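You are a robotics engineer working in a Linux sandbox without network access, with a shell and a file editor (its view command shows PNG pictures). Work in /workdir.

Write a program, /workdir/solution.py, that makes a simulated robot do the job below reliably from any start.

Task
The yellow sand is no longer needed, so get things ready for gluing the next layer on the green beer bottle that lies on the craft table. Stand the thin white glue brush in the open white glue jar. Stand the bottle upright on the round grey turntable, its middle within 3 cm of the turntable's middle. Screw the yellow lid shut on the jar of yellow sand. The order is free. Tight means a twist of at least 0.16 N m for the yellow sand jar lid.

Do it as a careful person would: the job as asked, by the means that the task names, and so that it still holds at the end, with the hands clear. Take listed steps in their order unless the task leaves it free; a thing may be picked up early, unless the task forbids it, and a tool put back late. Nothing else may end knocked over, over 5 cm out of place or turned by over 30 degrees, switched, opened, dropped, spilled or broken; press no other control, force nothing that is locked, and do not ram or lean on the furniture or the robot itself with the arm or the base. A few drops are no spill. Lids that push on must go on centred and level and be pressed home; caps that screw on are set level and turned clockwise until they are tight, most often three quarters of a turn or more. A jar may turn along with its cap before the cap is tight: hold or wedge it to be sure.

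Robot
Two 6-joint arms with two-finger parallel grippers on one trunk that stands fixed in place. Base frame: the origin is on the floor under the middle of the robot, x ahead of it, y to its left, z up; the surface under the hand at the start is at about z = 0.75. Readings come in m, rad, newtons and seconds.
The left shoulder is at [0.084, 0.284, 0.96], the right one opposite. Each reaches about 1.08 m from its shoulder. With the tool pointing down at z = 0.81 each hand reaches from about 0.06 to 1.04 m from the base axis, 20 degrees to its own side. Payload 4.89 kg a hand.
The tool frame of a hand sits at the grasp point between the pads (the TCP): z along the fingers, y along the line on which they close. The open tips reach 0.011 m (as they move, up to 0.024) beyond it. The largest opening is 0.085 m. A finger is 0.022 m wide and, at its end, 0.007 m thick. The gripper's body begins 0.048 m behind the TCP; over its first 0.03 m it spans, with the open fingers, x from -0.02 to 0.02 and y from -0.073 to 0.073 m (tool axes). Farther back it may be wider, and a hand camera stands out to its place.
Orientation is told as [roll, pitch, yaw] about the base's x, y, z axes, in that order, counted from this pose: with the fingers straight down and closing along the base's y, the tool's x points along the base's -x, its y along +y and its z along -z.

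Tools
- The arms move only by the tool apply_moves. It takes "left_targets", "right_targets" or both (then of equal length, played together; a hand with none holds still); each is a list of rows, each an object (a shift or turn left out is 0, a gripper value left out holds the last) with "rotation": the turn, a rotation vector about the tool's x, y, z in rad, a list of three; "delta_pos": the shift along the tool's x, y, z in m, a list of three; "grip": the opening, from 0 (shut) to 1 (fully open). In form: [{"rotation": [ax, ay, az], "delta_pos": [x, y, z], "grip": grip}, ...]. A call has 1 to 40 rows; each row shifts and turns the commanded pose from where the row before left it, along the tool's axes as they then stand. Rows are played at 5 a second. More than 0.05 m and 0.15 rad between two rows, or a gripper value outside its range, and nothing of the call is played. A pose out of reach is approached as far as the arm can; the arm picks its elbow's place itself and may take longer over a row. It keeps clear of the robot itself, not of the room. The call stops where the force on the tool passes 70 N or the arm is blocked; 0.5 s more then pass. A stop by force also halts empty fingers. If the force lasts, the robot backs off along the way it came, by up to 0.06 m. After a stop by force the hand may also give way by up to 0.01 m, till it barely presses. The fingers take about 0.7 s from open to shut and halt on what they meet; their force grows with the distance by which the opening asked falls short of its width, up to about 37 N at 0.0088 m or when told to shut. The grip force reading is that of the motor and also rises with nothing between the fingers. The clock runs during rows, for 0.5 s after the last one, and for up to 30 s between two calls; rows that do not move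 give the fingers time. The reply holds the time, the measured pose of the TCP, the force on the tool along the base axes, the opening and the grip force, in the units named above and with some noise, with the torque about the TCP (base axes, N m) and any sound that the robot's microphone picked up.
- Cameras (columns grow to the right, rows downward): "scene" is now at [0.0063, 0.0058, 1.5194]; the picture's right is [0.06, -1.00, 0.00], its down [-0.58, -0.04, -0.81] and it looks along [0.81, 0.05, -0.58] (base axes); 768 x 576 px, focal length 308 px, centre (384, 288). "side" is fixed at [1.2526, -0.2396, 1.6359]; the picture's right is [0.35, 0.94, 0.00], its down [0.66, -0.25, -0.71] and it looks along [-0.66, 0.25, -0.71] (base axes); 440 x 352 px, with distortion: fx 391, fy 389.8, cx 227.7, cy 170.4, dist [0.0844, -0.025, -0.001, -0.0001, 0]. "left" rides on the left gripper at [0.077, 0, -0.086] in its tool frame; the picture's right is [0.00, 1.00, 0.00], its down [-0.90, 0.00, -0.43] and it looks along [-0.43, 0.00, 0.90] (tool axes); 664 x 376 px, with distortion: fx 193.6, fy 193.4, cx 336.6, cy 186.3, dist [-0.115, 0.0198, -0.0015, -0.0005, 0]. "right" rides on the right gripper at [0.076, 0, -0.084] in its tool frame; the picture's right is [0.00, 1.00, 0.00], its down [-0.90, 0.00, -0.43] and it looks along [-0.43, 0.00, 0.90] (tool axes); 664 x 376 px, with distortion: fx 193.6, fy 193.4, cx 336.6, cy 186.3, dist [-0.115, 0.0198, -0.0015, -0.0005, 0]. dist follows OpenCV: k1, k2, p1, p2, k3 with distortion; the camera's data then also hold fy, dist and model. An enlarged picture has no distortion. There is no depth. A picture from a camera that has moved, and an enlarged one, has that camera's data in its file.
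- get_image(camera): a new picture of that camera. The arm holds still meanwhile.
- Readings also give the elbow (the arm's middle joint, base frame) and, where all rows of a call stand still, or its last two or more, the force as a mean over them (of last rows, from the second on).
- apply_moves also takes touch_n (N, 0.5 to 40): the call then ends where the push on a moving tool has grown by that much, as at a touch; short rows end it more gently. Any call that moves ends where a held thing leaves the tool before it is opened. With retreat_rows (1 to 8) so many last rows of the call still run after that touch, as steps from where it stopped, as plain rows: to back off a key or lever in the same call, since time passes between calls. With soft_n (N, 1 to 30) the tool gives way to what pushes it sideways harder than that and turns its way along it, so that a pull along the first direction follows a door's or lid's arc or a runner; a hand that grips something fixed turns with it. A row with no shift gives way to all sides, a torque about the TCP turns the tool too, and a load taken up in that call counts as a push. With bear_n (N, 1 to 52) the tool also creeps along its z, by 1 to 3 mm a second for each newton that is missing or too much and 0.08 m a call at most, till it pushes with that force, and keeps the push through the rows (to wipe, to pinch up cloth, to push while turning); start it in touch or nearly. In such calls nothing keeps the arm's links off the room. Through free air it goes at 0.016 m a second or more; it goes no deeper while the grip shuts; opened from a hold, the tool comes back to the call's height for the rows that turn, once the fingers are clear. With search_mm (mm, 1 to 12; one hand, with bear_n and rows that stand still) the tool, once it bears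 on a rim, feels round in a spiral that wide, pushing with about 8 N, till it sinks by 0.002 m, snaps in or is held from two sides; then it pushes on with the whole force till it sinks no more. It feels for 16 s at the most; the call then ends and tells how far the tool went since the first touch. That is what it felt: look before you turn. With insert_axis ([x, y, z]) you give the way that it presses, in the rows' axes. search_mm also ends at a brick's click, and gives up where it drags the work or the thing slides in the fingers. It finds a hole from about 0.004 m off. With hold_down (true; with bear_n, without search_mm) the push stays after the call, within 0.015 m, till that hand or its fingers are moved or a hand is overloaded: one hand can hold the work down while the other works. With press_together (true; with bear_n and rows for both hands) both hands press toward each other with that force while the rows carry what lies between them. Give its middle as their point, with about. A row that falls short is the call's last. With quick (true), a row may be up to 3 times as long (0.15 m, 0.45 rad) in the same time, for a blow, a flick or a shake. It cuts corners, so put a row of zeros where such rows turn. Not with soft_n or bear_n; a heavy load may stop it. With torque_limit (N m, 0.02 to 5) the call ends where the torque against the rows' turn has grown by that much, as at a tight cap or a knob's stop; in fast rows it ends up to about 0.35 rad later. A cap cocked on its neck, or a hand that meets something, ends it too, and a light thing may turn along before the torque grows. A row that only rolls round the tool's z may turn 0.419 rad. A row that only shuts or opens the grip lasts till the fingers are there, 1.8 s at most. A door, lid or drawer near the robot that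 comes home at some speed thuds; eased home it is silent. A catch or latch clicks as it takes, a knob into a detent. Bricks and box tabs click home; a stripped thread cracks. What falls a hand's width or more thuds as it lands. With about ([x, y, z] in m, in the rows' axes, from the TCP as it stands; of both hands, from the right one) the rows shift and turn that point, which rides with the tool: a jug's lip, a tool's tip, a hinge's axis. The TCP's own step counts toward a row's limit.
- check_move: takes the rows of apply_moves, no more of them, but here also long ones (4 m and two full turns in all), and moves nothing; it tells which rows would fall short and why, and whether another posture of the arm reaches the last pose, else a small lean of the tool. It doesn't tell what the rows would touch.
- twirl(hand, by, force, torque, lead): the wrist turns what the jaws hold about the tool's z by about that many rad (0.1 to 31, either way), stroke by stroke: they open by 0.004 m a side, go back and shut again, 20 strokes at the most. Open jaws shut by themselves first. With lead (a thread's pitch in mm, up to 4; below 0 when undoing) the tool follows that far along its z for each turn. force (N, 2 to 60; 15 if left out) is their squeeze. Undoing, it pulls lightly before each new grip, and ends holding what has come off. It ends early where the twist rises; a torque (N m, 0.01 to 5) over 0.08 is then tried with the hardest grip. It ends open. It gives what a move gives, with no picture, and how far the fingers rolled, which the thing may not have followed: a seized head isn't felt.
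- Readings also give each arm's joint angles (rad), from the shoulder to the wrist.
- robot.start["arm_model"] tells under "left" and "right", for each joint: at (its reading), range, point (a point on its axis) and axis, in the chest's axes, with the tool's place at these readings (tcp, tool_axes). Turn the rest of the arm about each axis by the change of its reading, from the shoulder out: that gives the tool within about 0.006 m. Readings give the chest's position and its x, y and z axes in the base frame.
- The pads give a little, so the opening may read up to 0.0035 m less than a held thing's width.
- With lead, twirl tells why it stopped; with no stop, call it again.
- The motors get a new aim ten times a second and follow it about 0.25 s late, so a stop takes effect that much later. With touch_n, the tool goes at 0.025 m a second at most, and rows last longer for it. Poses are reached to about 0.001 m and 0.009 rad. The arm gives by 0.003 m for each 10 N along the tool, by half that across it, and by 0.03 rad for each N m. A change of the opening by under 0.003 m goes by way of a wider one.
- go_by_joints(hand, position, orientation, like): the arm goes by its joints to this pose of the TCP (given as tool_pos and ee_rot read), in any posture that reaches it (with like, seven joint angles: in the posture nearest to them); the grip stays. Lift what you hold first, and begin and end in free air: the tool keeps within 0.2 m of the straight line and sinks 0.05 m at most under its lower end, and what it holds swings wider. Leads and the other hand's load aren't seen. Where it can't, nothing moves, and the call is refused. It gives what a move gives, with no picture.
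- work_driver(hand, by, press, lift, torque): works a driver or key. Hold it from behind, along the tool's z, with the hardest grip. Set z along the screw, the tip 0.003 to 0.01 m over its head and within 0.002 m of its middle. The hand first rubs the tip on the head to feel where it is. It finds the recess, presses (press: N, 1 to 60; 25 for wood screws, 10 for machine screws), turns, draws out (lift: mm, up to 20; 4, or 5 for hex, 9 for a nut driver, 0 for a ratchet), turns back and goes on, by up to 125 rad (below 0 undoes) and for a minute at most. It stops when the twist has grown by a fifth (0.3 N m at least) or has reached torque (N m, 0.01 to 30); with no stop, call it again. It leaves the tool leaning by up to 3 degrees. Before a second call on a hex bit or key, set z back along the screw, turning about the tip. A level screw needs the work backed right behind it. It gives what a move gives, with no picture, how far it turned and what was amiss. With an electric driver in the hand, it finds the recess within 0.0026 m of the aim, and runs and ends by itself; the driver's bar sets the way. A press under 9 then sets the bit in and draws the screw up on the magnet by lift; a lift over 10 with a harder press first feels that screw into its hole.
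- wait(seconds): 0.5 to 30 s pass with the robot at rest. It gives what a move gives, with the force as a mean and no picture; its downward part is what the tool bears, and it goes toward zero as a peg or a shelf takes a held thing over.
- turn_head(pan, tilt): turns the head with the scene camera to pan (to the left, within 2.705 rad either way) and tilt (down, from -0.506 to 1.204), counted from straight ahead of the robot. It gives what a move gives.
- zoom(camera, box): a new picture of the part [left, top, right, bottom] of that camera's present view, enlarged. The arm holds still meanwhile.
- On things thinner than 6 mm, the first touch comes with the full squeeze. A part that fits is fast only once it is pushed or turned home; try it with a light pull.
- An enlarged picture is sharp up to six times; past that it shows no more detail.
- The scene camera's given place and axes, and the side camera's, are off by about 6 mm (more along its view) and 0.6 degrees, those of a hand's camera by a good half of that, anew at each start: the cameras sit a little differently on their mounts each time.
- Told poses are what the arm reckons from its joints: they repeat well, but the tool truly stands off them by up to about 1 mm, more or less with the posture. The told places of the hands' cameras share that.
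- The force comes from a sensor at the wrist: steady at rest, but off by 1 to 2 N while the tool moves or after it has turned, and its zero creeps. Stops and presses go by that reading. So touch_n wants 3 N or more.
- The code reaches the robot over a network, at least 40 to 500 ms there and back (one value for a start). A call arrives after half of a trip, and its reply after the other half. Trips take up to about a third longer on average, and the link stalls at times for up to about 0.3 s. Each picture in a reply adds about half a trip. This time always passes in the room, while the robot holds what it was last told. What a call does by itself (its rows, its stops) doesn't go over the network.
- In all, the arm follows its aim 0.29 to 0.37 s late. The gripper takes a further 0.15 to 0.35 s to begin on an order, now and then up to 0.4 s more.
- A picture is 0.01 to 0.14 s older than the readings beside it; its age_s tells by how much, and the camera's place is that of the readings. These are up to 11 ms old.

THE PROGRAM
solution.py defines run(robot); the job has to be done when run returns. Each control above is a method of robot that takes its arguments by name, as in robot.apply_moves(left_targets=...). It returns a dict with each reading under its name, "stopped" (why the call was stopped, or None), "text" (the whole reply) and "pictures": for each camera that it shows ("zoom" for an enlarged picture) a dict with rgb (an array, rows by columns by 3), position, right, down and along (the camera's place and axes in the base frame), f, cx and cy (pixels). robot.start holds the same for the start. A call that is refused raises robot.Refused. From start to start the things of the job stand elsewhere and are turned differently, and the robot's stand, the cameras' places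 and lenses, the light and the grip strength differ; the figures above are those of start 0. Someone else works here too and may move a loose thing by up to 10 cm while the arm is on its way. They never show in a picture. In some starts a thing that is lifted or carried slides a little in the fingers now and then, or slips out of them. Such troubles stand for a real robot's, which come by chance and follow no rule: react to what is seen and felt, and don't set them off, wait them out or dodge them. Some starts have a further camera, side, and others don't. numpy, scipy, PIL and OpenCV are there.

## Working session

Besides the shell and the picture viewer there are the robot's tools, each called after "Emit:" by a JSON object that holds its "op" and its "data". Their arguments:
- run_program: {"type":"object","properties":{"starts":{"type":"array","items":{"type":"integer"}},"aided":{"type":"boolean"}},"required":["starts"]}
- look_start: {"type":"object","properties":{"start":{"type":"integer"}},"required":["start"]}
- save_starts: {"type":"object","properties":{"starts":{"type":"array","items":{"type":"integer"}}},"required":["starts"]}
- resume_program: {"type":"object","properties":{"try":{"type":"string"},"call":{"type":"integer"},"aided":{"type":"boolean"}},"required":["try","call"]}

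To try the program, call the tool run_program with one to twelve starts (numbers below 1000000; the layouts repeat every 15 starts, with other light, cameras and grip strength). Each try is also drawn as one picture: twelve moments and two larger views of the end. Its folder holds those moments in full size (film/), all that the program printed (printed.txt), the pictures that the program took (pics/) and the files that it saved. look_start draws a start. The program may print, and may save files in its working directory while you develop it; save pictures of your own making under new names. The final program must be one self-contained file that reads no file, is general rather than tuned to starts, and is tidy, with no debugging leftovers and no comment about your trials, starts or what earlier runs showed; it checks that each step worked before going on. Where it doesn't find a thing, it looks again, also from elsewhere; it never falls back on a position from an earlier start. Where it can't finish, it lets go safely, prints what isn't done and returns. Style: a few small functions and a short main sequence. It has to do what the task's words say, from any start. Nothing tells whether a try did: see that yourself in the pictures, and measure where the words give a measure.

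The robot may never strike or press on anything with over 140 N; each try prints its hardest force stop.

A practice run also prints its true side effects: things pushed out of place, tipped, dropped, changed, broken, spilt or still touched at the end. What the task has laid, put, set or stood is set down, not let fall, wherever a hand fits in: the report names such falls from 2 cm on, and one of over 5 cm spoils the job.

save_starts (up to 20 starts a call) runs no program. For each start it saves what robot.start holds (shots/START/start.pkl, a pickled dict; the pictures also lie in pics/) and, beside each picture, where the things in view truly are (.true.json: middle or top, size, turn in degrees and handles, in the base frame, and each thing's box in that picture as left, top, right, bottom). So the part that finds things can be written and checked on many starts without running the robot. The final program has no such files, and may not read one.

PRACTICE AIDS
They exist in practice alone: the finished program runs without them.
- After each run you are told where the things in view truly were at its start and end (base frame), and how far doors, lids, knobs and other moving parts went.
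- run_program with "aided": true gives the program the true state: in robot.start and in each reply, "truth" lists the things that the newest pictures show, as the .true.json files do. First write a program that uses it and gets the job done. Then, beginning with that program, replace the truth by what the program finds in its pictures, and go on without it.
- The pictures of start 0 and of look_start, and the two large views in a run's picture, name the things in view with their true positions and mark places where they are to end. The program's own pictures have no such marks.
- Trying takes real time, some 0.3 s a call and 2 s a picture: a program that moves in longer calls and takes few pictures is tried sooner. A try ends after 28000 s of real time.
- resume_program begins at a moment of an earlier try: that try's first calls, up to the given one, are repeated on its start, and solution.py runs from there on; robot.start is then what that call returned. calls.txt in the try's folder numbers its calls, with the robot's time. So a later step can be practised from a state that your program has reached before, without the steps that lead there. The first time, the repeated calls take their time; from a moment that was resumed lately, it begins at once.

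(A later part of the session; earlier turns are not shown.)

```bash
cd /workdir; ls -la . dev runs; wc -l dev/*.py; cat dev/p_motion.py
```

```text
.:
total 48
drwxr-xr-x  8 agent agent  4096 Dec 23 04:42 .
drwxr-xr-x 22 root  root   4096 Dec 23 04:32 ..
drwxr-xr-x  2 agent agent  4096 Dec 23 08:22 dev
drwxr-xr-x  2 agent agent  4096 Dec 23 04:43 out
drwxr-xr-x  2 agent agent  4096 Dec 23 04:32 pics
drwxr-xr-x 40 agent agent  4096 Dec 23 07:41 runs
drwxr-xr-x 17 agent agent  4096 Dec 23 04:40 shots
-rw-r--r--  1 agent agent 13456 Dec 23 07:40 solution.py
drwxr-xr-x  3 agent agent  4096 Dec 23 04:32 start0

dev:
total 228
drwxr-xr-x 2 agent agent  4096 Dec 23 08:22 .
drwxr-xr-x 8 agent agent  4096 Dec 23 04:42 ..
-rw-r--r-- 1 agent agent  3171 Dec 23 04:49 base.py
-rw-r--r-- 1 agent agent  1061 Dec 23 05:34 c1.py
-rw-r--r-- 1 agent agent   986 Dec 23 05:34 c2.py
-rw-r--r-- 1 agent agent   430 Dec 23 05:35 c3.py
-rw-r--r-- 1 agent agent  1025 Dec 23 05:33 grid.py
-rw-r--r-- 1 agent agent  1108 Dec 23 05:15 kin_check.py
-rw-r--r-- 1 agent agent  1311 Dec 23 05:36 l1.py
-rw-r--r-- 1 agent agent  2129 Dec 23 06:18 l2.py
-rw-r--r-- 1 agent agent   705 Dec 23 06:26 l3.py
-rw-r--r-- 1 agent agent   827 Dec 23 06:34 l4.py
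-rw-r--r-- 1 agent agent   895 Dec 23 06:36 l5.py
-rw-r--r-- 1 agent agent   503 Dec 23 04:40 mont.py
-rw-r--r-- 1 agent agent 11964 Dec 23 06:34 old_p_motion.py
-rw-r--r-- 1 agent agent  3696 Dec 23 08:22 p_find.py
-rw-r--r-- 1 agent agent 12638 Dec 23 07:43 p_motion.py
-rw-r--r-- 1 agent agent  4666 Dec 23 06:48 p_plan.py
-rw-r--r-- 1 agent agent  7477 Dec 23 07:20 p_steps.py
-rw-r--r-- 1 agent agent  5436 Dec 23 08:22 p_view.py
-rw-r--r-- 1 agent agent   875 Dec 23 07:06 s1.py
-rw-r--r-- 1 agent agent   506 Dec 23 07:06 s2.py
-rw-r--r-- 1 agent agent  1165 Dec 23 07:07 s3.py
-rw-r--r-- 1 agent agent  1703 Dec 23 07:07 s4.py
-rw-r--r-- 1 agent agent  1782 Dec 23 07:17 s5.py
-rw-r--r-- 1 agent agent   705 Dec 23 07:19 s6.py
-rw-r--r-- 1 agent agent  1055 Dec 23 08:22 s7.py
-rw-r--r-- 1 agent agent   722 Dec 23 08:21 s8.py
-rw-r--r-- 1 agent agent  1551 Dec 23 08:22 s_common.py
-rw-r--r-- 1 agent agent   451 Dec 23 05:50 show.py
-rw-r--r-- 1 agent agent   639 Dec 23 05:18 t1.py
-rw-r--r-- 1 agent agent  3004 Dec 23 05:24 t2.py
-rw-r--r-- 1 agent agent  1568 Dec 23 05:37 t_common.py
-rw-r--r-- 1 agent agent  1333 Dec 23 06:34 t_known.py
-rw-r--r-- 1 agent agent  2393 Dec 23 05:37 t_lid.py
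-rw-r--r-- 1 agent agent  2384 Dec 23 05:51 t_lid2.py
-rw-r--r-- 1 agent agent  1458 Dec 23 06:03 t_lid3.py
-rw-r--r-- 1 agent agent  1838 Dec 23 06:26 t_lid4.py
-rw-r--r-- 1 agent agent  5181 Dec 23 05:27 t_phys.py
-rw-r--r-- 1 agent agent   969 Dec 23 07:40 t_reach.py
-rw-r--r-- 1 agent agent  2378 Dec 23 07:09 t_spy.py
-rw-r--r-- 1 agent agent   964 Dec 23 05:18 t_survey.py
-rw-r--r-- 1 agent agent  3227 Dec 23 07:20 t_world.py
-rw-r--r-- 1 agent agent   753 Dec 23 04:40 truth.py
-rw-r--r-- 1 agent agent   418 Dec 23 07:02 v1.py
-rw-r--r-- 1 agent agent   441 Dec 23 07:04 v2.py
-rw-r--r-- 1 agent agent   342 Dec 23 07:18 v3.py
-rw-r--r-- 1 agent agent   804 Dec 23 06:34 world.py

runs:
total 160
drwxr-xr-x 40 agent agent 4096 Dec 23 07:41 .
drwxr-xr-x  8 agent agent 4096 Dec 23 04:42 ..
drwxr-xr-x  4 agent agent 4096 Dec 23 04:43 002_start0
drwxr-xr-x  4 agent agent 4096 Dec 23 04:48 003_start0
drwxr-xr-x  4 agent agent 4096 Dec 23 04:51 004_start3
drwxr-xr-x  4 agent agent 4096 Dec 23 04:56 005_start3
drwxr-xr-x  4 agent agent 4096 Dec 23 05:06 006_start3
drwxr-xr-x  4 agent agent 4096 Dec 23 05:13 007_start3
drwxr-xr-x  4 agent agent 4096 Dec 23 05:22 008_start0
drwxr-xr-x  4 agent agent 4096 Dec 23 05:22 008_start10
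drwxr-xr-x  4 agent agent 4096 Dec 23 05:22 008_start11
drwxr-xr-x  4 agent agent 4096 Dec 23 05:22 008_start13
drwxr-xr-x  4 agent agent 4096 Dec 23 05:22 008_start7
drwxr-xr-x  4 agent agent 4096 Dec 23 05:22 008_start9
drwxr-xr-x  4 agent agent 4096 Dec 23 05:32 009_start0
drwxr-xr-x  4 agent agent 4096 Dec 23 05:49 010_start13
drwxr-xr-x  4 agent agent 4096 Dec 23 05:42 010_start7
drwxr-xr-x  4 agent agent 4096 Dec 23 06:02 011_start7
drwxr-xr-x  4 agent agent 4096 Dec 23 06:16 012_start7
drwxr-xr-x  4 agent agent 4096 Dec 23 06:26 013_start7
drwxr-xr-x  4 agent agent 4096 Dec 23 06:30 014_start7
drwxr-xr-x  4 agent agent 4096 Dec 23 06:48 015_start7
drwxr-xr-x  4 agent agent 4096 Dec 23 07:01 016_start16
drwxr-xr-x  4 agent agent 4096 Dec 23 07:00 016_start17
drwxr-xr-x  4 agent agent 4096 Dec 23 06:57 016_start23
drwxr-xr-x  4 agent agent 4096 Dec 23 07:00 016_start24
drwxr-xr-x  4 agent agent 4096 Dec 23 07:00 016_start26
drwxr-xr-x  4 agent agent 4096 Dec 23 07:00 016_start27
drwxr-xr-x  4 agent agent 4096 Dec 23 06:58 016_start28
drwxr-xr-x  4 agent agent 4096 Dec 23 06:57 016_start29
drwxr-xr-x  4 agent agent 4096 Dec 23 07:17 017_start24
drwxr-xr-x  4 agent agent 4096 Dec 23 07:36 018_start30
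drwxr-xr-x  4 agent agent 4096 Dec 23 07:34 018_start31
drwxr-xr-x  4 agent agent 4096 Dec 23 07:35 018_start33
drwxr-xr-x  4 agent agent 4096 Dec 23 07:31 018_start34
drwxr-xr-x  4 agent agent 4096 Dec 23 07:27 018_start35
drwxr-xr-x  4 agent agent 4096 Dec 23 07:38 018_start36
drwxr-xr-x  4 agent agent 4096 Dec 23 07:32 018_start40
drwxr-xr-x  4 agent agent 4096 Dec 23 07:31 018_start42
drwxr-xr-x  4 agent agent 4096 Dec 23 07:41 019_start0
    58 dev/base.py
    16 dev/c1.py
    16 dev/c2.py
     7 dev/c3.py
    20 dev/grid.py
    22 dev/kin_check.py
    20 dev/l1.py
    34 dev/l2.py
     9 dev/l3.py
    10 dev/l4.py
    12 dev/l5.py
    12 dev/mont.py
   266 dev/old_p_motion.py
    66 dev/p_find.py
   287 dev/p_motion.py
    84 dev/p_plan.py
   173 dev/p_steps.py
    91 dev/p_view.py
    12 dev/s1.py
    11 dev/s2.py
    23 dev/s3.py
    36 dev/s4.py
    30 dev/s5.py
    11 dev/s6.py
    15 dev/s7.py
     8 dev/s8.py
    23 dev/s_common.py
     4 dev/show.py
    10 dev/t1.py
    56 dev/t2.py
    24 dev/t_common.py
    18 dev/t_known.py
    28 dev/t_lid.py
    29 dev/t_lid2.py
    19 dev/t_lid3.py
    19 dev/t_lid4.py
    76 dev/t_phys.py
    16 dev/t_reach.py
    34 dev/t_spy.py
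    19 dev/t_survey.py
    60 dev/t_world.py
    15 dev/truth.py
     7 dev/v1.py
    11 dev/v2.py
     6 dev/v3.py
    15 dev/world.py
  1838 total
"""Craft table: screw the sand jar shut, stand the bottle on the turntable, stand the brush in the glue jar."""
from collections import namedtuple
from functools import cached_property
from itertools import product

import cv2
import numpy as np
from scipy import ndimage, optimize
from scipy.spatial.transform import Rotation

UP = np.array([0.0, 0.0, 1.0])
TABLE = 0.75
AREA = np.array([[0.3, -0.9], [1.3, 0.9]])
CELL = 0.01
SIDES = {"left": 1, "right": -1}
UPPER_ARM, FOREARM, WRIST_SIDE, WRIST_OUT, HAND = 0.425, 0.392, 0.134, 0.1, 0.242
FULL_OPENING = 0.085
NO_BALLS = np.zeros((0, 4))
ALL_ROUND = np.radians(np.arange(0, 360, 6))

# Each thing is round about its own z axis: cylinders (from, to, radius), counted from its foot.
SHAPES = {
    "bottle": [(0, 0.175, 0.038), (0.175, 0.21, 0.028), (0.21, 0.278, 0.019)],
    "turntable": [(0, 0.062, 0.09)],
    "sand jar": [(0, 0.078, 0.0235)],
    "lid": [(0, 0.011, 0.024)],
    "glue jar": [(0, 0.093, 0.034)],
    "brush": [(0, 0.183, 0.004)],
}


class Trouble(Exception):
    """A step did not work out."""


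# ---------------------------------------------------------------- geometry

def unit(v):
    return v / np.linalg.norm(v, axis=-1, keepdims=True)


def dot(a, b):
    return (a * b).sum(-1)


def level(angle):
    """The horizontal direction with this heading."""
    return np.stack([np.cos(angle), np.sin(angle), np.zeros_like(angle)], -1)


def frame(origin, x, z):
    """Poses from their origins and their x and z axes."""
    origin, x, z = np.broadcast_arrays(origin, x, z)
    poses = np.zeros(origin.shape[:-1] + (4, 4))
    poses[..., :3, :] = np.stack([x, np.cross(z, x), z, origin], -1)
    poses[..., 3, 3] = 1
    return poses


def motion(shift=(0, 0, 0), turn=(0, 0, 0)):
    """Poses from shifts and rotation vectors."""
    axes = Rotation.from_rotvec(turn).as_matrix()
    return frame(shift, axes[..., 0], axes[..., 2])


def spun(pose, angles):
    """A pose turned about its own z axis."""
    return pose @ frame(0, level(angles), UP)


def carry(poses, points):
    """Points given in the frames of poses, in the outer frame."""
    return points @ np.swapaxes(poses[..., :3, :3], -1, -2) + poses[..., None, :3, 3]


def turn_between(a, b):
    return Rotation.from_matrix(a[:3, :3].T @ b[:3, :3]).as_rotvec()


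def straight(a, b, step=0.02, turn_step=0.08):
    """Poses on the straight way from pose a to pose b."""
    turn, shift = turn_between(a, b), b[:3, 3] - a[:3, 3]
    count = int(max(np.linalg.norm(shift) / step, np.linalg.norm(turn) / turn_step)) + 1
    share = np.arange(1, count + 1)[:, None] / count
    return motion(shift * share) @ a @ motion(turn=turn * share)


def tip_reach(opening):
    """How far the fingertips stand beyond the TCP."""
    return 0.024 - 0.013 * (opening / FULL_OPENING) ** 2.6


# ---------------------------------------------------------------- the arm's shape and reach

def arm_plane(side, places, ways):
    """For TCP places and finger directions: the arm's base, its plane's axes and its middle wrist axis."""
    base = np.array([0.06, 0.42 * SIDES[side], 0.96])
    x, y, _ = np.moveaxis(places - HAND * ways - base, -1, 0)
    out = level(np.arctan2(y, x) + SIDES[side] * np.arcsin(np.minimum(WRIST_SIDE / np.hypot(x, y), 1)))
    across = np.cross(UP, out)
    return base, out, across, unit(np.cross(ways, across))


def rolled(side, places, ways, rolls):
    """Tool poses from TCP places, finger directions and angles of the last joint."""
    return spun(frame(places, -arm_plane(side, places, ways)[3], ways), rolls)


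def roll_of(side, poses):
    axis = arm_plane(side, poses[..., :3, 3], poses[..., :3, 2])[3]
    return np.arctan2(dot(axis, poses[..., :3, 1]), -dot(axis, poses[..., :3, 0]))


def arm_balls(side, poses):
    """Centres and radii of balls that cover the arm's links, and whether it reaches the poses."""
    places, ways = poses[..., :3, 3], poses[..., :3, 2]
    base, out, across, axis = arm_plane(side, places, ways)
    inward = -SIDES[side] * across
    wrist = places - HAND * ways - WRIST_OUT * axis
    end = wrist - WRIST_SIDE * inward
    span = np.linalg.norm(end - base, axis=-1)
    bend = np.arccos(np.clip((span**2 + UPPER_ARM**2 - FOREARM**2) / (2 * span * UPPER_ARM), -1, 1))
    rise = (np.arcsin((end[..., 2] - base[2]) / span) + bend)[..., None]
    elbow = base + UPPER_ARM * (np.cos(rise) * out + np.sin(rise) * UP)
    kink = np.arctan2(axis[..., 2], dot(axis, out)) - np.arctan2((end - elbow)[..., 2], dot(end - elbow, out))
    reached = ((span < UPPER_ARM + FOREARM - 0.006) & (dot(end - base, out) > 0.18) & (wrist[..., 0] > 0.24) & (kink < 3.1)
               & (abs(dot(ways, across)) < 0.87) & (dot(ways, out) > -0.6) & (abs(roll_of(side, poses)) < 2.97))
    links = [(elbow + 0.15 * inward, elbow - 0.02 * inward, 0.065, 4), (elbow, end, 0.045, 9),
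             (end - 0.03 * inward, wrist, 0.045, 5), (wrist - 0.03 * axis, wrist + WRIST_OUT * axis, 0.045, 4)]
    centres = np.concatenate([np.linspace(a, b, count, axis=-2) for a, b, _, count in links], -2)
    return centres, np.concatenate([[radius] * count for _, _, radius, count in links]), reached


def hand_balls(opening):
    """Balls (x, y, z, radius in the tool frame) that cover the hand's body, and balls that cover its fingers."""
    half, tip = opening / 2, tip_reach(opening)
    body = [(0, 0, -0.075, 0.027), (0.083, 0, -0.098, 0.024), (-0.043, 0, -0.11, 0.024)]
    body += [(0, 0, -z, 0.043) for z in np.arange(0.115, 0.28, 0.04)]
    knuckles = (half + 0.012, tip - 0.05), (0.035 + half / 2, -0.06), (0.05, -0.085)
    body += [(0, sign * y, z, 0.017) for sign in (-1, 1) for y, z in knuckles]
    fingers = [(x, sign * (half + 0.004), tip - z, 0.006) for x, sign, z in product((-0.006, 0.006), (-1, 1), (0.005, 0.02, 0.035))]
    return np.array(body), np.array(fingers)


class Room:
    """The free space over the table: a grid of distances from the clutter, and cylinders (foot, axis, length, radius)."""

    def __init__(self, free, cylinders=()):
        self.free, self.cylinders = free, list(cylinders)

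    def plus(self, cylinders):
        return Room(self.free, self.cylinders + cylinders)

    def gap(self, points):
        """Distances from points to the nearest thing, the table top aside."""
        cells = (points - [*AREA[0], TABLE]) / CELL
        gap = ndimage.map_coordinates(self.free, np.moveaxis(cells, -1, 0), order=1, mode="nearest")
        for foot, axis, length, radius in self.cylinders:
            along = (points - foot) @ axis
            aside = np.sqrt(abs(dot(points - foot, points - foot) - along**2))
            gap = np.minimum(gap, np.hypot(np.maximum(aside - radius, 0), along - along.clip(0, length)))
        return gap

    def clearance(self, side, paths, opening, load=NO_BALLS):
        """The least distance of arm, hand and load from things along each path; -1 where the arm can't follow it."""
        centres, radii, reached = arm_balls(side, paths)
        least = (self.gap(centres) - radii).min(-1)
        body, fingers = hand_balls(opening)
        for balls, keep_off_table in ((body, True), (np.vstack([fingers, load]), False)):
            centres = carry(paths, balls[:, :3])
            gaps = self.gap(centres) - balls[:, 3]
            if keep_off_table:
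                gaps = np.minimum(gaps, 2 * (centres[..., 2] - balls[:, 3] - TABLE))
            least = np.minimum(least, gaps.min(-1))
        return np.where(reached, least, -1).min(-1)


def sweep(side, a, b):
    """Poses from a to b that turn the last joint the way its range allows."""
    roll_a, roll_b = roll_of(side, a), roll_of(side, b)
    bend = np.arccos(np.clip(a[:3, 2] @ b[:3, 2], -1, 1))
    count = int(max(np.linalg.norm(b[:3, 3] - a[:3, 3]) / 0.02, (abs(roll_b - roll_a) + bend) / 0.07)) + 1
    share = np.arange(1, count + 1) / count
    between = a + (b - a) * share[:, None, None]
    return rolled(side, between[:, :3, 3], unit(between[:, :3, 2]), roll_a + (roll_b - roll_a) * share)


def raised(side, pose, height, pull):
    """The pose lifted to a height and drawn toward the shoulder by a share of that lift."""
    lift = height - pose[2, 3]
    return motion(lift * (UP - pull * arm_plane(side, pose[:3, 3], pose[:3, 2])[1])) @ pose


def best_route(room, side, a, b, opening, load=NO_BALLS):
    """The lowest roomy way from pose a up, over and down to pose b, as (clearance, poses)."""
    routes = []
    for lift, pull in product((0.0, 0.04, 0.08, 0.13, 0.19, 0.26), (0.0, 0.5, 1.2)):
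        over_a, over_b = (raised(side, pose, max(a[2, 3], b[2, 3]) + lift, pull) for pose in (a, b))
        legs = straight(a, over_a), sweep(side, over_a, over_b), straight(over_b, b)
        gaps = [room.clearance(side, leg, opening, load) for leg in legs]
        merit = min(*gaps, 0.04) + 0.5 * min(gaps[1], 0.06) - 0.02 * lift - 0.001 * pull
        routes.append((merit, min(gaps), np.concatenate(legs)))
    return max(routes, key=lambda route: route[0])[1:]


# ---------------------------------------------------------------- moving a hand

class Arm:
    """One arm: its commanded pose, its readings and the mount error of its camera."""

    def __init__(self, robot, side):
        self.robot, self.side = robot, side
        self.reply = robot.start
        self.aim = self.measured()
        self.mount = np.eye(4)

    def read(self, name):
        return np.array(self.reply[f"{self.side}_{name}"])

    @property
    def opening(self):
        return float(self.read("width"))

    def measured(self):
        turn = Rotation.from_euler("xyz", self.read("ee_rot")).as_matrix()
        return frame(self.read("tool_pos"), -turn[:, 0], -turn[:, 2])

    def play(self, rows, **options):
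        """Play rows; tells why they were cut short, or None."""
        self.reply = self.robot.apply_moves(**{f"{self.side}_targets": rows}, **options)
        return self.reply["stopped"] or next((key for key in self.reply if "out of reach" in key), None)

    def follow(self, poses, pressing=False, **options):
        """Go through poses; tells why the hand stopped on the way, or None."""
        poses = np.concatenate([straight(a, b, 0.048, 0.145) for a, b in zip([self.aim, *poses], poses)])
        for first in range(0, len(poses), 40):
            rows = []
            for pose in poses[first:first + 40]:
                shift = self.aim[:3, :3].T @ (pose[:3, 3] - self.aim[:3, 3])
                rows.append({"rotation": turn_between(self.aim, pose).tolist(), "delta_pos": shift.tolist()})
                self.aim = pose
            stop = self.play(rows, **options)
            if stop:
                self.aim = self.measured()
                return stop
            if not pressing:
                self.aim = frame(self.read("tool_pos"), self.aim[:3, 0], self.aim[:3, 2])
        return None

    def run(self, poses, **options):
        stop = self.follow(poses, **options)
        if stop:
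            raise Trouble(f"the {self.side} hand was stopped ({stop})")

    def go(self, pose, step=0.015, **options):
        self.run(straight(self.aim, pose, step), **options)

    def feel(self, pose, force=4.0, step=0.002):
        """Go slowly toward a pose; True if something was touched on the way."""
        return bool(self.follow(straight(self.aim, pose, step), touch_n=force))

    def grip(self, opening):
        """Set the opening; gives the width at which the fingers came to rest."""
        self.play([{"grip": opening / FULL_OPENING}])
        return self.opening

    def wrench(self, rows=5):
        """Force and torque, as means over a short rest."""
        self.play([{}] * rows)
        return np.array([self.read("force"), self.read("torque")])

    def travel(self, room, pose, load=NO_BALLS):
        """Go to a pose by a way that keeps clear of the things on the table."""
        least, poses = best_route(room, self.side, self.aim, pose, self.opening, load)
        if least < min(0, room.clearance(self.side, self.aim[None], self.opening, load) - 0.002):
            raise Trouble(f"no clear way for the {self.side} hand")
        self.run(poses if len(load) else np.concatenate([poses[1:-1:2], poses[-1:]]))

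    def posed(self, x, y, z, tilt, roll):
        """A pose on this arm's own side (y counts outward), with the fingers tilted ahead."""
        sign = SIDES[self.side]
        return rolled(self.side, np.array([x, y * sign, z]), np.array([np.sin(tilt), 0, -np.cos(tilt)]), roll * sign)

    def park(self, room):
        rest = self.posed(0.42, 0.66, 1.2, 0, 0)
        if abs(rest - self.aim).max() > 0.02:
            self.travel(room, rest)
```

```bash
cd /workdir; cat dev/p_plan.py dev/p_steps.py
```

```text
# ---------------------------------------------------------------- planning a grasp

def hold(slope, flip, point, edge, width):
    """A tool pose in a thing's frame. The fingers slope toward its foot, flip 1 puts the camera on the foot's side,
    and one end (edge 1 or -1) or the middle (0) of the fingertips' end edge lies at a point (x, z) of the thing."""
    way, upward = np.array([-np.cos(slope), 0, -np.sin(slope)]), np.array([-np.sin(slope), 0, np.cos(slope)])
    return frame([point[0], 0, point[1]] - 0.011 * edge * upward - tip_reach(width) * way, -flip * upward, way)


STEEP = (1.37, 1.22, 1.07, 0.92, 0.77)
HOLDS = {
    "bottle": [hold(slope, flip, (-0.013, 0.13 + 0.02 * slope), 0, 0.076) for flip in (1, -1) for slope in (0.3, 0.15, 0.45)],
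    "lid": [hold(slope, -1, (0.003, 0.0015), -1, 0.047) for slope in STEEP],
    "sand jar": [hold(slope, -1, (0.003, 0.054), -1, 0.047) for slope in STEEP],
    "brush": [hold(slope, 1, (-0.003, 0.13), 1, 0.007) for slope in (0.7, 0.5, 0.3)],
}
STEADYING = hold(0.12, 1, (-0.012, 0.028), 0, 0.047)
SCREWING = hold(np.pi / 2, 1, (0, 0.0745), 0, 0.047)
OPENINGS = {"bottle": FULL_OPENING, "lid": 0.062, "sand jar": 0.065, "brush": 0.03}
WIDTHS = {"bottle": 0.076, "lid": 0.047, "sand jar": 0.047, "brush": 0.0065}
BASES = {"bottle": "turntable", "lid": "sand jar", "brush": "glue jar"}
Held = namedtuple("Held", "name arm grasp")
DROPS = {"bottle": 0.05, "lid": 0.03, "sand jar": 0.04, "brush": 0.12}


def way_out(poses, distance=0.08):
    """The paths on which open fingers leave a thing: upward, or backward where they lie flat."""
    closing = poses[..., :3, 1]
    ways = np.where(poses[..., 2:3, 2] < -0.66, unit(UP - closing * closing[..., 2:]), -poses[..., :3, 2])
    return motion(ways[..., None, :] * np.linspace(0, distance, 5)[:, None]) @ poses[..., None, :, :]


def load_of(name, grasp):
    """Balls in the tool frame that cover a thing which is held in this way."""
    balls = np.array([(0, 0, z, radius) for low, high, radius in SHAPES[name]
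                      for z in np.arange(low + min(radius, (high - low) / 2), high, 0.02)])
    return np.c_[carry(np.linalg.inv(grasp), balls[:, :3]), balls[:, 3]]


def roomiest(gaps, poses):
    """The pose that, like its neighbours, has the most room, as (clearance, pose)."""
    best = np.argmax(np.minimum(gaps, 0.04) + 0.2 * ndimage.uniform_filter1d(gaps.clip(-0.05, 0.08), 3, mode="nearest"))
    return gaps[best], poses[best]


def best_grasp(room, side, name, pose, grasp):
    """The roomiest tool pose that takes a thing with this hold, as (clearance, pose)."""
    upright = abs(pose[2, 2]) > 0.7
    spins = ALL_ROUND if upright else np.linspace(-0.4, 0.4, 9) if name == "bottle" else np.zeros(1)
    poses = spun(pose, spins) @ grasp
    return roomiest(room.clearance(side, way_out(poses), OPENINGS[name]) - 0.01 * abs(spins) * (not upright), poses)


def best_release(room, side, name, goal, grasp):
    """The roomiest tool pose that lowers a held thing onto its goal, as (clearance, pose)."""
    poses = spun(goal, ALL_ROUND) @ grasp
    down = motion(UP * np.linspace(0, DROPS[name], 5)[:, None]) @ poses[:, None]
    return roomiest(room.clearance(side, np.concatenate([down, way_out(poses)], 1), OPENINGS[name]), poses)


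def plan_transfer(room, goal_room, name, pose, goal):
    """The arm, hold and tool pose with which a thing is best taken for its goal."""
    plans = []
    for side, (rank, grasp) in product(SIDES, enumerate(HOLDS[name])):
        gap_a, start = best_grasp(room, side, name, pose, grasp)
        gap_b, end = best_release(goal_room, side, name, goal, grasp)
        merit = min(gap_a, gap_b, 0.03) + 0.1 * (min(gap_a, 0.05) + min(gap_b, 0.05)) - 0.001 * rank
        plans.append((merit, min(gap_a, gap_b), side, grasp, start, end))
    for _, gap, side, grasp, start, end in sorted(plans, key=lambda plan: -plan[0]):
        lifted, over = motion(0.04 * UP) @ start, motion(DROPS[name] * UP) @ end
        if gap > 0 and best_route(goal_room, side, lifted, over, OPENINGS[name], load_of(name, grasp))[0] > 0:
            return side, grasp, start
    raise Trouble(f"no arm can take the {name} to its place")


def arm_cylinders(side, poses, opening):
    """Cylinders that cover an arm's wrist and hand at some poses."""
    centres, radii, _ = arm_balls(side, poses)
    hand = np.vstack(hand_balls(opening))
    centres = np.concatenate([centres[:, -12:], carry(poses, hand[:, :3])], 1).reshape(-1, 3)
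    radii = np.tile(np.concatenate([radii[-12:], hand[:, 3]]), len(poses))
    return [(centre - 0.7 * radius * UP, UP, 1.4 * radius, radius) for centre, radius in zip(centres, radii)]


# ---------------------------------------------------------------- taking and bringing things

def approach(world, name, goal):
    """Bring a hand over a thing and look at it from there, following it if it has been moved."""
    for _ in range(4):
        seen = world.things[name]
        side, grasp, start = plan_transfer(world.room(name), world.room(name, BASES.get(name)), name, seen, goal)
        arm = world.use(side)
        arm.grip(OPENINGS[name])
        arm.travel(world.room(), way_out(start)[-1])
        if world.inspect(arm, name) < 0.012:
            return arm, grasp, np.linalg.inv(seen) @ start
    raise Trouble(f"the {name} does not stay in one place")


def take(world, name, goal):
    """Grasp a thing and lift it a little; gives the arm that holds it."""
    arm, grasp, hold_now = approach(world, name, goal)
    arm.go(way_out(world.things[name] @ hold_now, 0.045)[-1], touch_n=10)
    if world.inspect(arm, name) > 0.008:
        raise Trouble(f"the {name} has been moved")
    start = world.things[name] @ hold_now
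    arm.go(way_out(start, 0.045)[-1], touch_n=10)
    if arm.feel(start, force=6, step=0.005) and np.linalg.norm((arm.aim - start)[:3, 3]) > 0.003:
        raise Trouble(f"the fingers met something on their way to the {name}")
    arm.grip(0)
    world.held = Held(name, arm, grasp)
    check_hold(world)
    arm.go(motion(0.04 * UP) @ arm.aim, 0.01)
    check_hold(world)
    return arm


def check_hold(world):
    name, arm, _ = world.held
    if abs(arm.opening - WIDTHS[name]) > 0.004:
        world.held = None
        raise Trouble(f"the {name} is not in the hand")


def bring(world, goal):
    """Carry the held thing to just above a goal; gives the tool pose that sets it there."""
    name, arm, grasp = world.held
    room = world.room(name, BASES.get(name))
    gap, end = best_release(room, arm.side, name, goal, grasp)
    if gap < 0:
        raise Trouble(f"there is no room to set the {name} down")
    arm.travel(room if name == "lid" else world.room(name), motion(DROPS[name] * UP) @ end, load_of(name, grasp))
    check_hold(world)
    return end


def set_down(world, end, force=4.0):
    """Lower the held thing till it stands; gives how far above the expected height that was."""
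    arm = world.held.arm
    arm.go(motion(DROPS[world.held.name] * UP) @ end)
    if not arm.feel(motion(0.012 * UP) @ end, force, 0.005):
        arm.feel(motion(-0.012 * UP) @ end, force, 0.002)
    return arm.aim[2, 3] - end[2, 3]


def let_go(world):
    name, arm, grasp = world.held
    arm.grip(OPENINGS[name])
    world.things[name], world.held = arm.aim @ np.linalg.inv(grasp), None
    arm.go(way_out(arm.aim)[-1])


def on(world, base, height):
    return motion(world.things[base][:3, 3] + height * UP)


# ---------------------------------------------------------------- the three steps

def stand_bottle(world):
    take(world, "bottle", on(world, "turntable", 0.062))
    for _ in range(4):
        end = bring(world, on(world, "turntable", 0.062))
        if world.inspect(None, "turntable") < 0.012:
            break
    if abs(set_down(world, end)) > 0.011:
        raise Trouble("the bottle does not come to stand on the turntable")
    let_go(world)


def stand_brush(world):
    arm = take(world, "brush", on(world, "glue jar", 0.006))
    for _ in range(4):
        room, load = world.room("brush"), load_of("brush", world.held.grasp)
        end = best_release(world.room("brush", "glue jar"), arm.side, "brush", on(world, "glue jar", 0.006), world.held.grasp)[1]
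        ahead = unit(end[:3, 2] * [1, 1, 0])
        look = frame(end[:3, 3] - 0.02 * ahead, -0.93 * ahead - 0.3676 * UP, 0.3676 * ahead - 0.93 * UP)
        looks = motion(UP * np.arange(0.1, 0.21, 0.02)[:, None]) @ look
        arm.travel(room, looks[np.argmax(room.clearance(arm.side, looks[:, None], arm.opening, load).clip(-1, 0.02))], load)
        if world.inspect(arm, "glue jar") < 0.012:
            break
    end = bring(world, on(world, "glue jar", 0.006))
    if set_down(world, end, 3) > 0.03:
        raise Trouble("the brush does not go into the glue jar")
    let_go(world)


def put_lid_on(world):
    arm = take(world, "lid", on(world, "sand jar", 0.073))
    grasp = world.held.grasp
    for _ in range(4):
        room, load = world.room("lid"), load_of("lid", grasp)
        end = best_release(world.room("lid", "sand jar"), arm.side, "lid", on(world, "sand jar", 0.073), grasp)[1]
        back = -0.06 * unit(end[:3, 2] * [1, 1, 0])
        looks = motion(back + UP * np.arange(0.04, 0.15, 0.02)[:, None]) @ end
        arm.travel(room, looks[np.argmax(room.clearance(arm.side, looks[:, None], arm.opening, load).clip(-1, 0.02))], load)
        check_hold(world)
        if world.inspect(arm, "sand jar") < 0.012:
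            break
    grasp = world.grasp_now()
    end = motion(on(world, "sand jar", 0.073)[:3, 3] - (end @ np.linalg.inv(grasp))[:3, 3]) @ end
    arm.travel(world.room("lid", "sand jar"), motion(DROPS["lid"] * UP) @ end, load)
    arm.go(motion(0.009 * UP) @ end)
    for offset in [np.zeros(3), *(0.0014 * level(np.arange(6) * np.pi / 3)), *(0.0026 * level(np.arange(11) * 0.57))]:
        arm.go(motion(offset + 0.007 * UP) @ end)
        arm.feel(motion(offset - 0.005 * UP) @ end, 5, 0.001)
        height = arm.read("tool_pos")[2] - end[2, 3]
        if height < 0.0022:
            return let_go(world)
        arm.go(motion(offset + 0.007 * UP) @ end)
    raise Trouble("the lid does not go onto the jar")


def screw_lid(world):
    home = world.things["sand jar"]
    del world.things["lid"]
    arm = take(world, "sand jar", home)
    helper, grasp = world.other(arm), world.held.grasp
    place = motion([0.62, 0.1 * SIDES[arm.side], 1.06])
    screwing = rolled(arm.side, (place @ SCREWING)[:3, 3], -UP, np.linspace(-2.7, 2.7, 10))
    room = world.room("sand jar")
    poses = spun(place, ALL_ROUND) @ STEADYING
    steady = roomiest(room.plus(arm_cylinders(arm.side, screwing, 0.062)).clearance(helper.side, way_out(poses), 0.07), poses)[1]
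    beside = room.plus(arm_cylinders(helper.side, way_out(steady)[::2], 0.07))
    offer = best_release(beside, arm.side, "sand jar", place, grasp)[1]
    arm.travel(room, offer, load_of("sand jar", grasp))
    check_hold(world)
    helper.grip(0.07)
    helper.travel(room.plus(arm_cylinders(arm.side, offer[None], 0.05)), way_out(steady)[-1])
    helper.go(steady, touch_n=8)
    helper.grip(0)
    arm.grip(0.065)
    arm.go(way_out(offer, 0.045)[-1])
    arm.travel(beside, way_out(screwing[0], 0.03)[-1])
    arm.go(screwing[0], touch_n=8)
    world.snap("screw", arm)
    arm.reply = world.robot.twirl(hand=arm.side, by=10, force=30, torque=0.27, lead=3.6)
    world.snap("screwed", arm)
    arm.aim = arm.measured()
    arm.grip(0)
    w0 = arm.wrench(8), helper.wrench(8)
    for k in range(1):
        arm.run([spun(arm.aim, 0.06)], pressing=True)
        print("twist", [round(float((a.wrench(8) - w)[1, 2] + np.cross(a.aim[:3, 3] - place[:3, 3], (a.wrench(2) - w)[0])[2]), 3) for a, w in zip((arm, helper), w0)])
    arm.grip(0.065)
    arm.go(way_out(arm.aim, 0.03)[-1])
    arm.travel(beside, way_out(offer, 0.045)[-1])
    arm.go(offer, touch_n=8)
    arm.grip(0)
    check_hold(world)
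    helper.grip(0.07)
    helper.go(way_out(steady)[-1])
    helper.park(room.plus(arm_cylinders(arm.side, offer[None], 0.05)))
    set_down(world, bring(world, home))
    let_go(world)
    world.things["lid"] = on(world, "sand jar", 0.07)
```

```bash
cd /workdir; cat dev/p_view.py dev/p_find.py
```

```text
# ---------------------------------------------------------------- pictures

def ramp(values, low, high):
    return np.clip((values - low) / (high - low), 0, 1)


def grid_of(reach, cell):
    """The x and y of the cells that lie within a reach (or one for x and one for y) of the origin."""
    return np.meshgrid(*(np.arange(-half, half + 1) * cell for half in np.rint(np.ones(2) * reach / cell)))


class View:
    """A picture without distortion, with its camera's lens and pose (x to the right, y down, z ahead)."""

    def __init__(self, picture, mount=np.eye(4)):
        f, centre = picture["f"], (picture["cx"] - 0.5, picture["cy"] - 0.5)
        self.lens = np.array([[f, 0, centre[0]], [0, picture.get("fy", f), centre[1]], [0, 0, 1]])
        self.rgb = cv2.undistort(picture["rgb"], self.lens, np.array(picture.get("dist", [0.0] * 5))).astype(np.float32)
        self.pose = frame(picture["position"], unit(picture["right"]), unit(picture["along"])) @ mount

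    @cached_property
    def tints(self):
        """How far each pixel is of the colours that tell things from the wooden table, from 0 to 1."""
        red, green, blue = np.moveaxis(np.log(self.rgb + 8), -1, 0)
        warm, sunny = red - green, green - blue
        light = self.rgb[..., 0] / np.percentile(self.rgb[..., 0], 80)
        yellow = ramp(sunny, 0.6, 0.92) * ramp(warm, -0.15, -0.05) * ramp(warm, 0.55, 0.4)
        pale = ramp(abs(warm) + abs(sunny), 0.75, 0.25) * ramp(light, 0.25, 0.4)
        return {"yellow": yellow, "bright yellow": yellow * ramp(light, 0.6, 0.8), "pale": pale, "white": pale * ramp(light, 0.55, 0.8),
                "green": ramp(sunny - 2 * warm, 0.35, 0.8) * ramp(sunny, 0.1, 0.35), "dark": ramp(light, 1.2, 0)}

    def project(self, points):
        rays = carry(self.lens @ np.linalg.inv(self.pose)[:3], points)
        return rays[..., :2] / rays[..., 2:]

    def flat(self, image, plane, reach, cell):
        """An image of this view, drawn on a grid in a pose's x-y plane; NaN where it isn't seen."""
        x, y = grid_of(reach, cell)
        cells = [[cell, 0, x.min()], [0, cell, y.min()], [0, 0, 0], [0, 0, 1]]
        return cv2.warpPerspective(image, self.lens @ (np.linalg.inv(self.pose) @ plane @ cells)[:3], x.shape[::-1],
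                                   flags=cv2.INTER_LINEAR | cv2.WARP_INVERSE_MAP, borderValue=(np.nan,) * 4)


def finger_edges():
    """Points (tool frame) on the outline of the open fingers as the hand's camera sees it, and the ways outward."""
    half, tip = FULL_OPENING / 2, tip_reach(FULL_OPENING)
    edges = [((-0.007, half, tip), (0.007, half, tip), (0, 0, 1)),
             ((0.01, half + 0.002, tip - 0.001), (0.01, half + 0.005, tip - 0.001), (0, 0, 1)),
             ((-0.011, half, -0.022), (-0.011, half, 0.006), (-1, 0, 0)),
             ((0.011, half + 0.007, 0.002), (0.011, half + 0.007, 0.007), (0, 1, 0))]
    points = np.concatenate([np.linspace(a, b, 8) * (1, sign, 1) for a, b, _ in edges for sign in (-1, 1)])
    return points, np.repeat([np.multiply(way, (1, sign, 1)) for *_, way in edges for sign in (-1, 1)], 8, 0)


def mount_error(views, tool):
    """A hand camera's shift on its mount, from where the dark fingers show in views of which the last is at this tool pose."""
    bright = np.max([view.rgb.max(-1) for view in views], 0)
    points, ways = finger_edges()
    shift = np.zeros(3)
    for step in (0.003, 0.0015, 0.0007, 0.0003, 0.0001):
        shifts = shift + step * np.array(list(product(range(-5, 6), repeat=3)))
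        pixels = (views[-1].project(carry(tool, points + sign * max(step, 0.0008) * ways) - shifts[:, None]) for sign in (-1, 1))
        inner, outer = (ndimage.map_coordinates(bright, part.T[::-1], order=1) for part in pixels)
        shift = shifts[np.argmax((outer - inner).mean(0))]
    return motion(shift @ views[-1].pose[:3, :3])


def stereo(a, b, reach=0.56, cell=0.0025):
    """Points on the edges that two views from the same height show."""
    eye, step = a.pose[:3, 3], b.pose[:3, 3] - a.pose[:3, 3]
    plane = frame([eye[0] + 0.05, eye[1], TABLE], unit(step * [1, 1, 0]), UP)
    logs = [view.flat(np.log(view.rgb + 40), plane, reach, cell) for view in (a, b)]
    images = [np.nan_to_num(120 * (log - 3.6)).astype(np.uint8) for log in logs]
    matcher = cv2.StereoSGBM_create(-48, 128, 5, P1=200, P2=1200, disp12MaxDiff=1, preFilterCap=31, uniquenessRatio=15,
                                    speckleWindowSize=20, speckleRange=1)
    shifts = matcher.compute(*(np.pad(image, ((0, 0), (80, 48), (0, 0))) for image in images))[:, 80:-48] / 16 * cell
    edges = abs(cv2.Sobel(cv2.GaussianBlur(logs[0], (0, 0), 0.8), -1, 1, 0, scale=1 / 8)).max(-1) > 0.018
    x, y, shifts = (values[edges & (shifts > 0)] for values in (*grid_of(reach, cell), shifts))
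    points = carry(plane, np.stack([x, y, 0 * x], -1))
    return points + (eye - points) * (shifts / (shifts + np.linalg.norm(step)))[:, None]


def height_map(pairs):
    """The height of what stands on each cell of the area, where at least three pairs of views agree on it."""
    levels = TABLE + np.arange(0, 0.36, CELL)
    axes = [np.arange(low, high, CELL) for low, high in AREA.T] + [levels]
    bins = [np.append(axis, axis[-1] + CELL) - CELL / 2 for axis in axes]
    votes = sum(ndimage.maximum_filter1d(np.histogramdd(stereo(*pair), bins)[0] >= 2, 3).astype(int) for pair in pairs)
    return ((votes >= 3) * levels).max(-1)


# ---------------------------------------------------------------- finding things

def disc(radius, hole=0):
    return lambda x, y: (hole <= np.hypot(x, y)) & (np.hypot(x, y) < radius)


def bars(*parts):
    """The outline of cylinders (from, to, radius) that lie along x."""
    return lambda x, y: np.any([(low < x) & (x < high) & (abs(y) < radius) for low, high, radius in parts], 0)


def lying(name):
    """A lying thing's pose, in a frame on the table under its middle."""
    return frame([-SHAPES[name][-1][1] / 2, 0, SHAPES[name][0][2]], UP, np.array([1, 0, 0]))


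# How a thing looks: its half size, marks (a tint that fills an outline at some height) and its pose in the marks' frame.
Look = namedtuple("Look", "size marks pose", defaults=[np.eye(4)])
LOOKS = {
    "turntable": Look(0.09, [("pale", 0.062, disc(0.09))]),
    "glue jar": Look(0.034, [("pale", 0.09, disc(0.028)), ("pale", 0.06, disc(0.034)), ("pale", 0.02, disc(0.034))]),
    "open jar": Look(0.024, [("pale", 0.078, disc(0.022, 0.018)), ("yellow", 0.022, disc(0.02))]),
    "capped jar": Look(0.024, [("bright yellow", 0.078, disc(0.024))]),
    "lid": Look(0.024, [("bright yellow", 0.006, disc(0.024))]),
    "lying bottle": Look(0.14, [("green", 0.037, bars((-0.13, 0.04, 0.032), (0.04, 0.07, 0.022), (0.07, 0.135, 0.013)))], lying("bottle")),
    "standing bottle": Look(0.034, [("green", height, disc(0.032)) for height in (0.02, 0.08, 0.14)]),
    "lying brush": Look(0.095, [("white", 0.004, bars((-0.045, 0.0915, 0.0035))), ("dark", 0.004, bars((-0.068, -0.045, 0.0035)))], lying("brush")),
    "standing brush": Look(0.004, [("white", 0.15, disc(0.004))]),
}


def edge_filter(outline, size, cell, heading):
    """Weights that compare what lies just inside an outline with what lies just outside."""
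    width = max(1.5 * cell, 0.0015)
    x, y = grid_of(size + 3 * width, cell / 3)
    inside = outline(x * np.cos(heading) + y * np.sin(heading), y * np.cos(heading) - x * np.sin(heading))
    inside = cv2.blur(inside.astype(np.float32), (3, 3))[len(x) // 2 % 3::3, len(x) // 2 % 3::3]
    weights = inside - cv2.GaussianBlur(inside, (0, 0), width / cell)
    return weights / weights.clip(0).sum()


def match(views, look, plane, reach, cell, headings):
    """How well, from 0 to 1, and in which frame the views best show a look's marks on a part of a plane."""
    border = round((look.size + 0.005) / cell) + 5
    layers = []
    for tint, height, _ in look.marks:
        flats = np.array([view.flat(view.tints[tint], plane @ motion(height * UP), reach + border * cell, cell) for view in views])
        layers.append(np.nansum(flats, 0) / np.maximum(np.isfinite(flats).sum(0), len(views) / 5, dtype=np.float32))
    x, y = grid_of(reach + border * cell, cell)
    inner, matches = np.s_[border:-border, border:-border], []
    for heading in headings:
        fits = [cv2.filter2D(layer, -1, edge_filter(mark[2], look.size, cell, heading)) for layer, mark in zip(layers, look.marks)]
        fit = np.prod(np.clip(fits, 0, 1), 0)[inner] ** (1 / len(fits))
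        best = np.argmax(fit)
        matches.append((fit.flat[best], plane @ frame([x[inner].flat[best], y[inner].flat[best], 0], level(heading), UP)))
    return max(matches, key=lambda found: found[0])


def find(views, look, plane, reach, coarse, fine):
    """How well and at which pose the views show a look, searched on a coarse grid and then on a fine one."""
    lies = look.pose[2, 2] == 0
    plane = match(views, look, plane, reach, coarse, ALL_ROUND if lies else [0.0])[1]
    fit, plane = match(views, look, plane, 3 * coarse, fine, np.radians(np.arange(-4, 4.1, 0.5)) if lies else [0.0])
    return fit, plane @ look.pose
```

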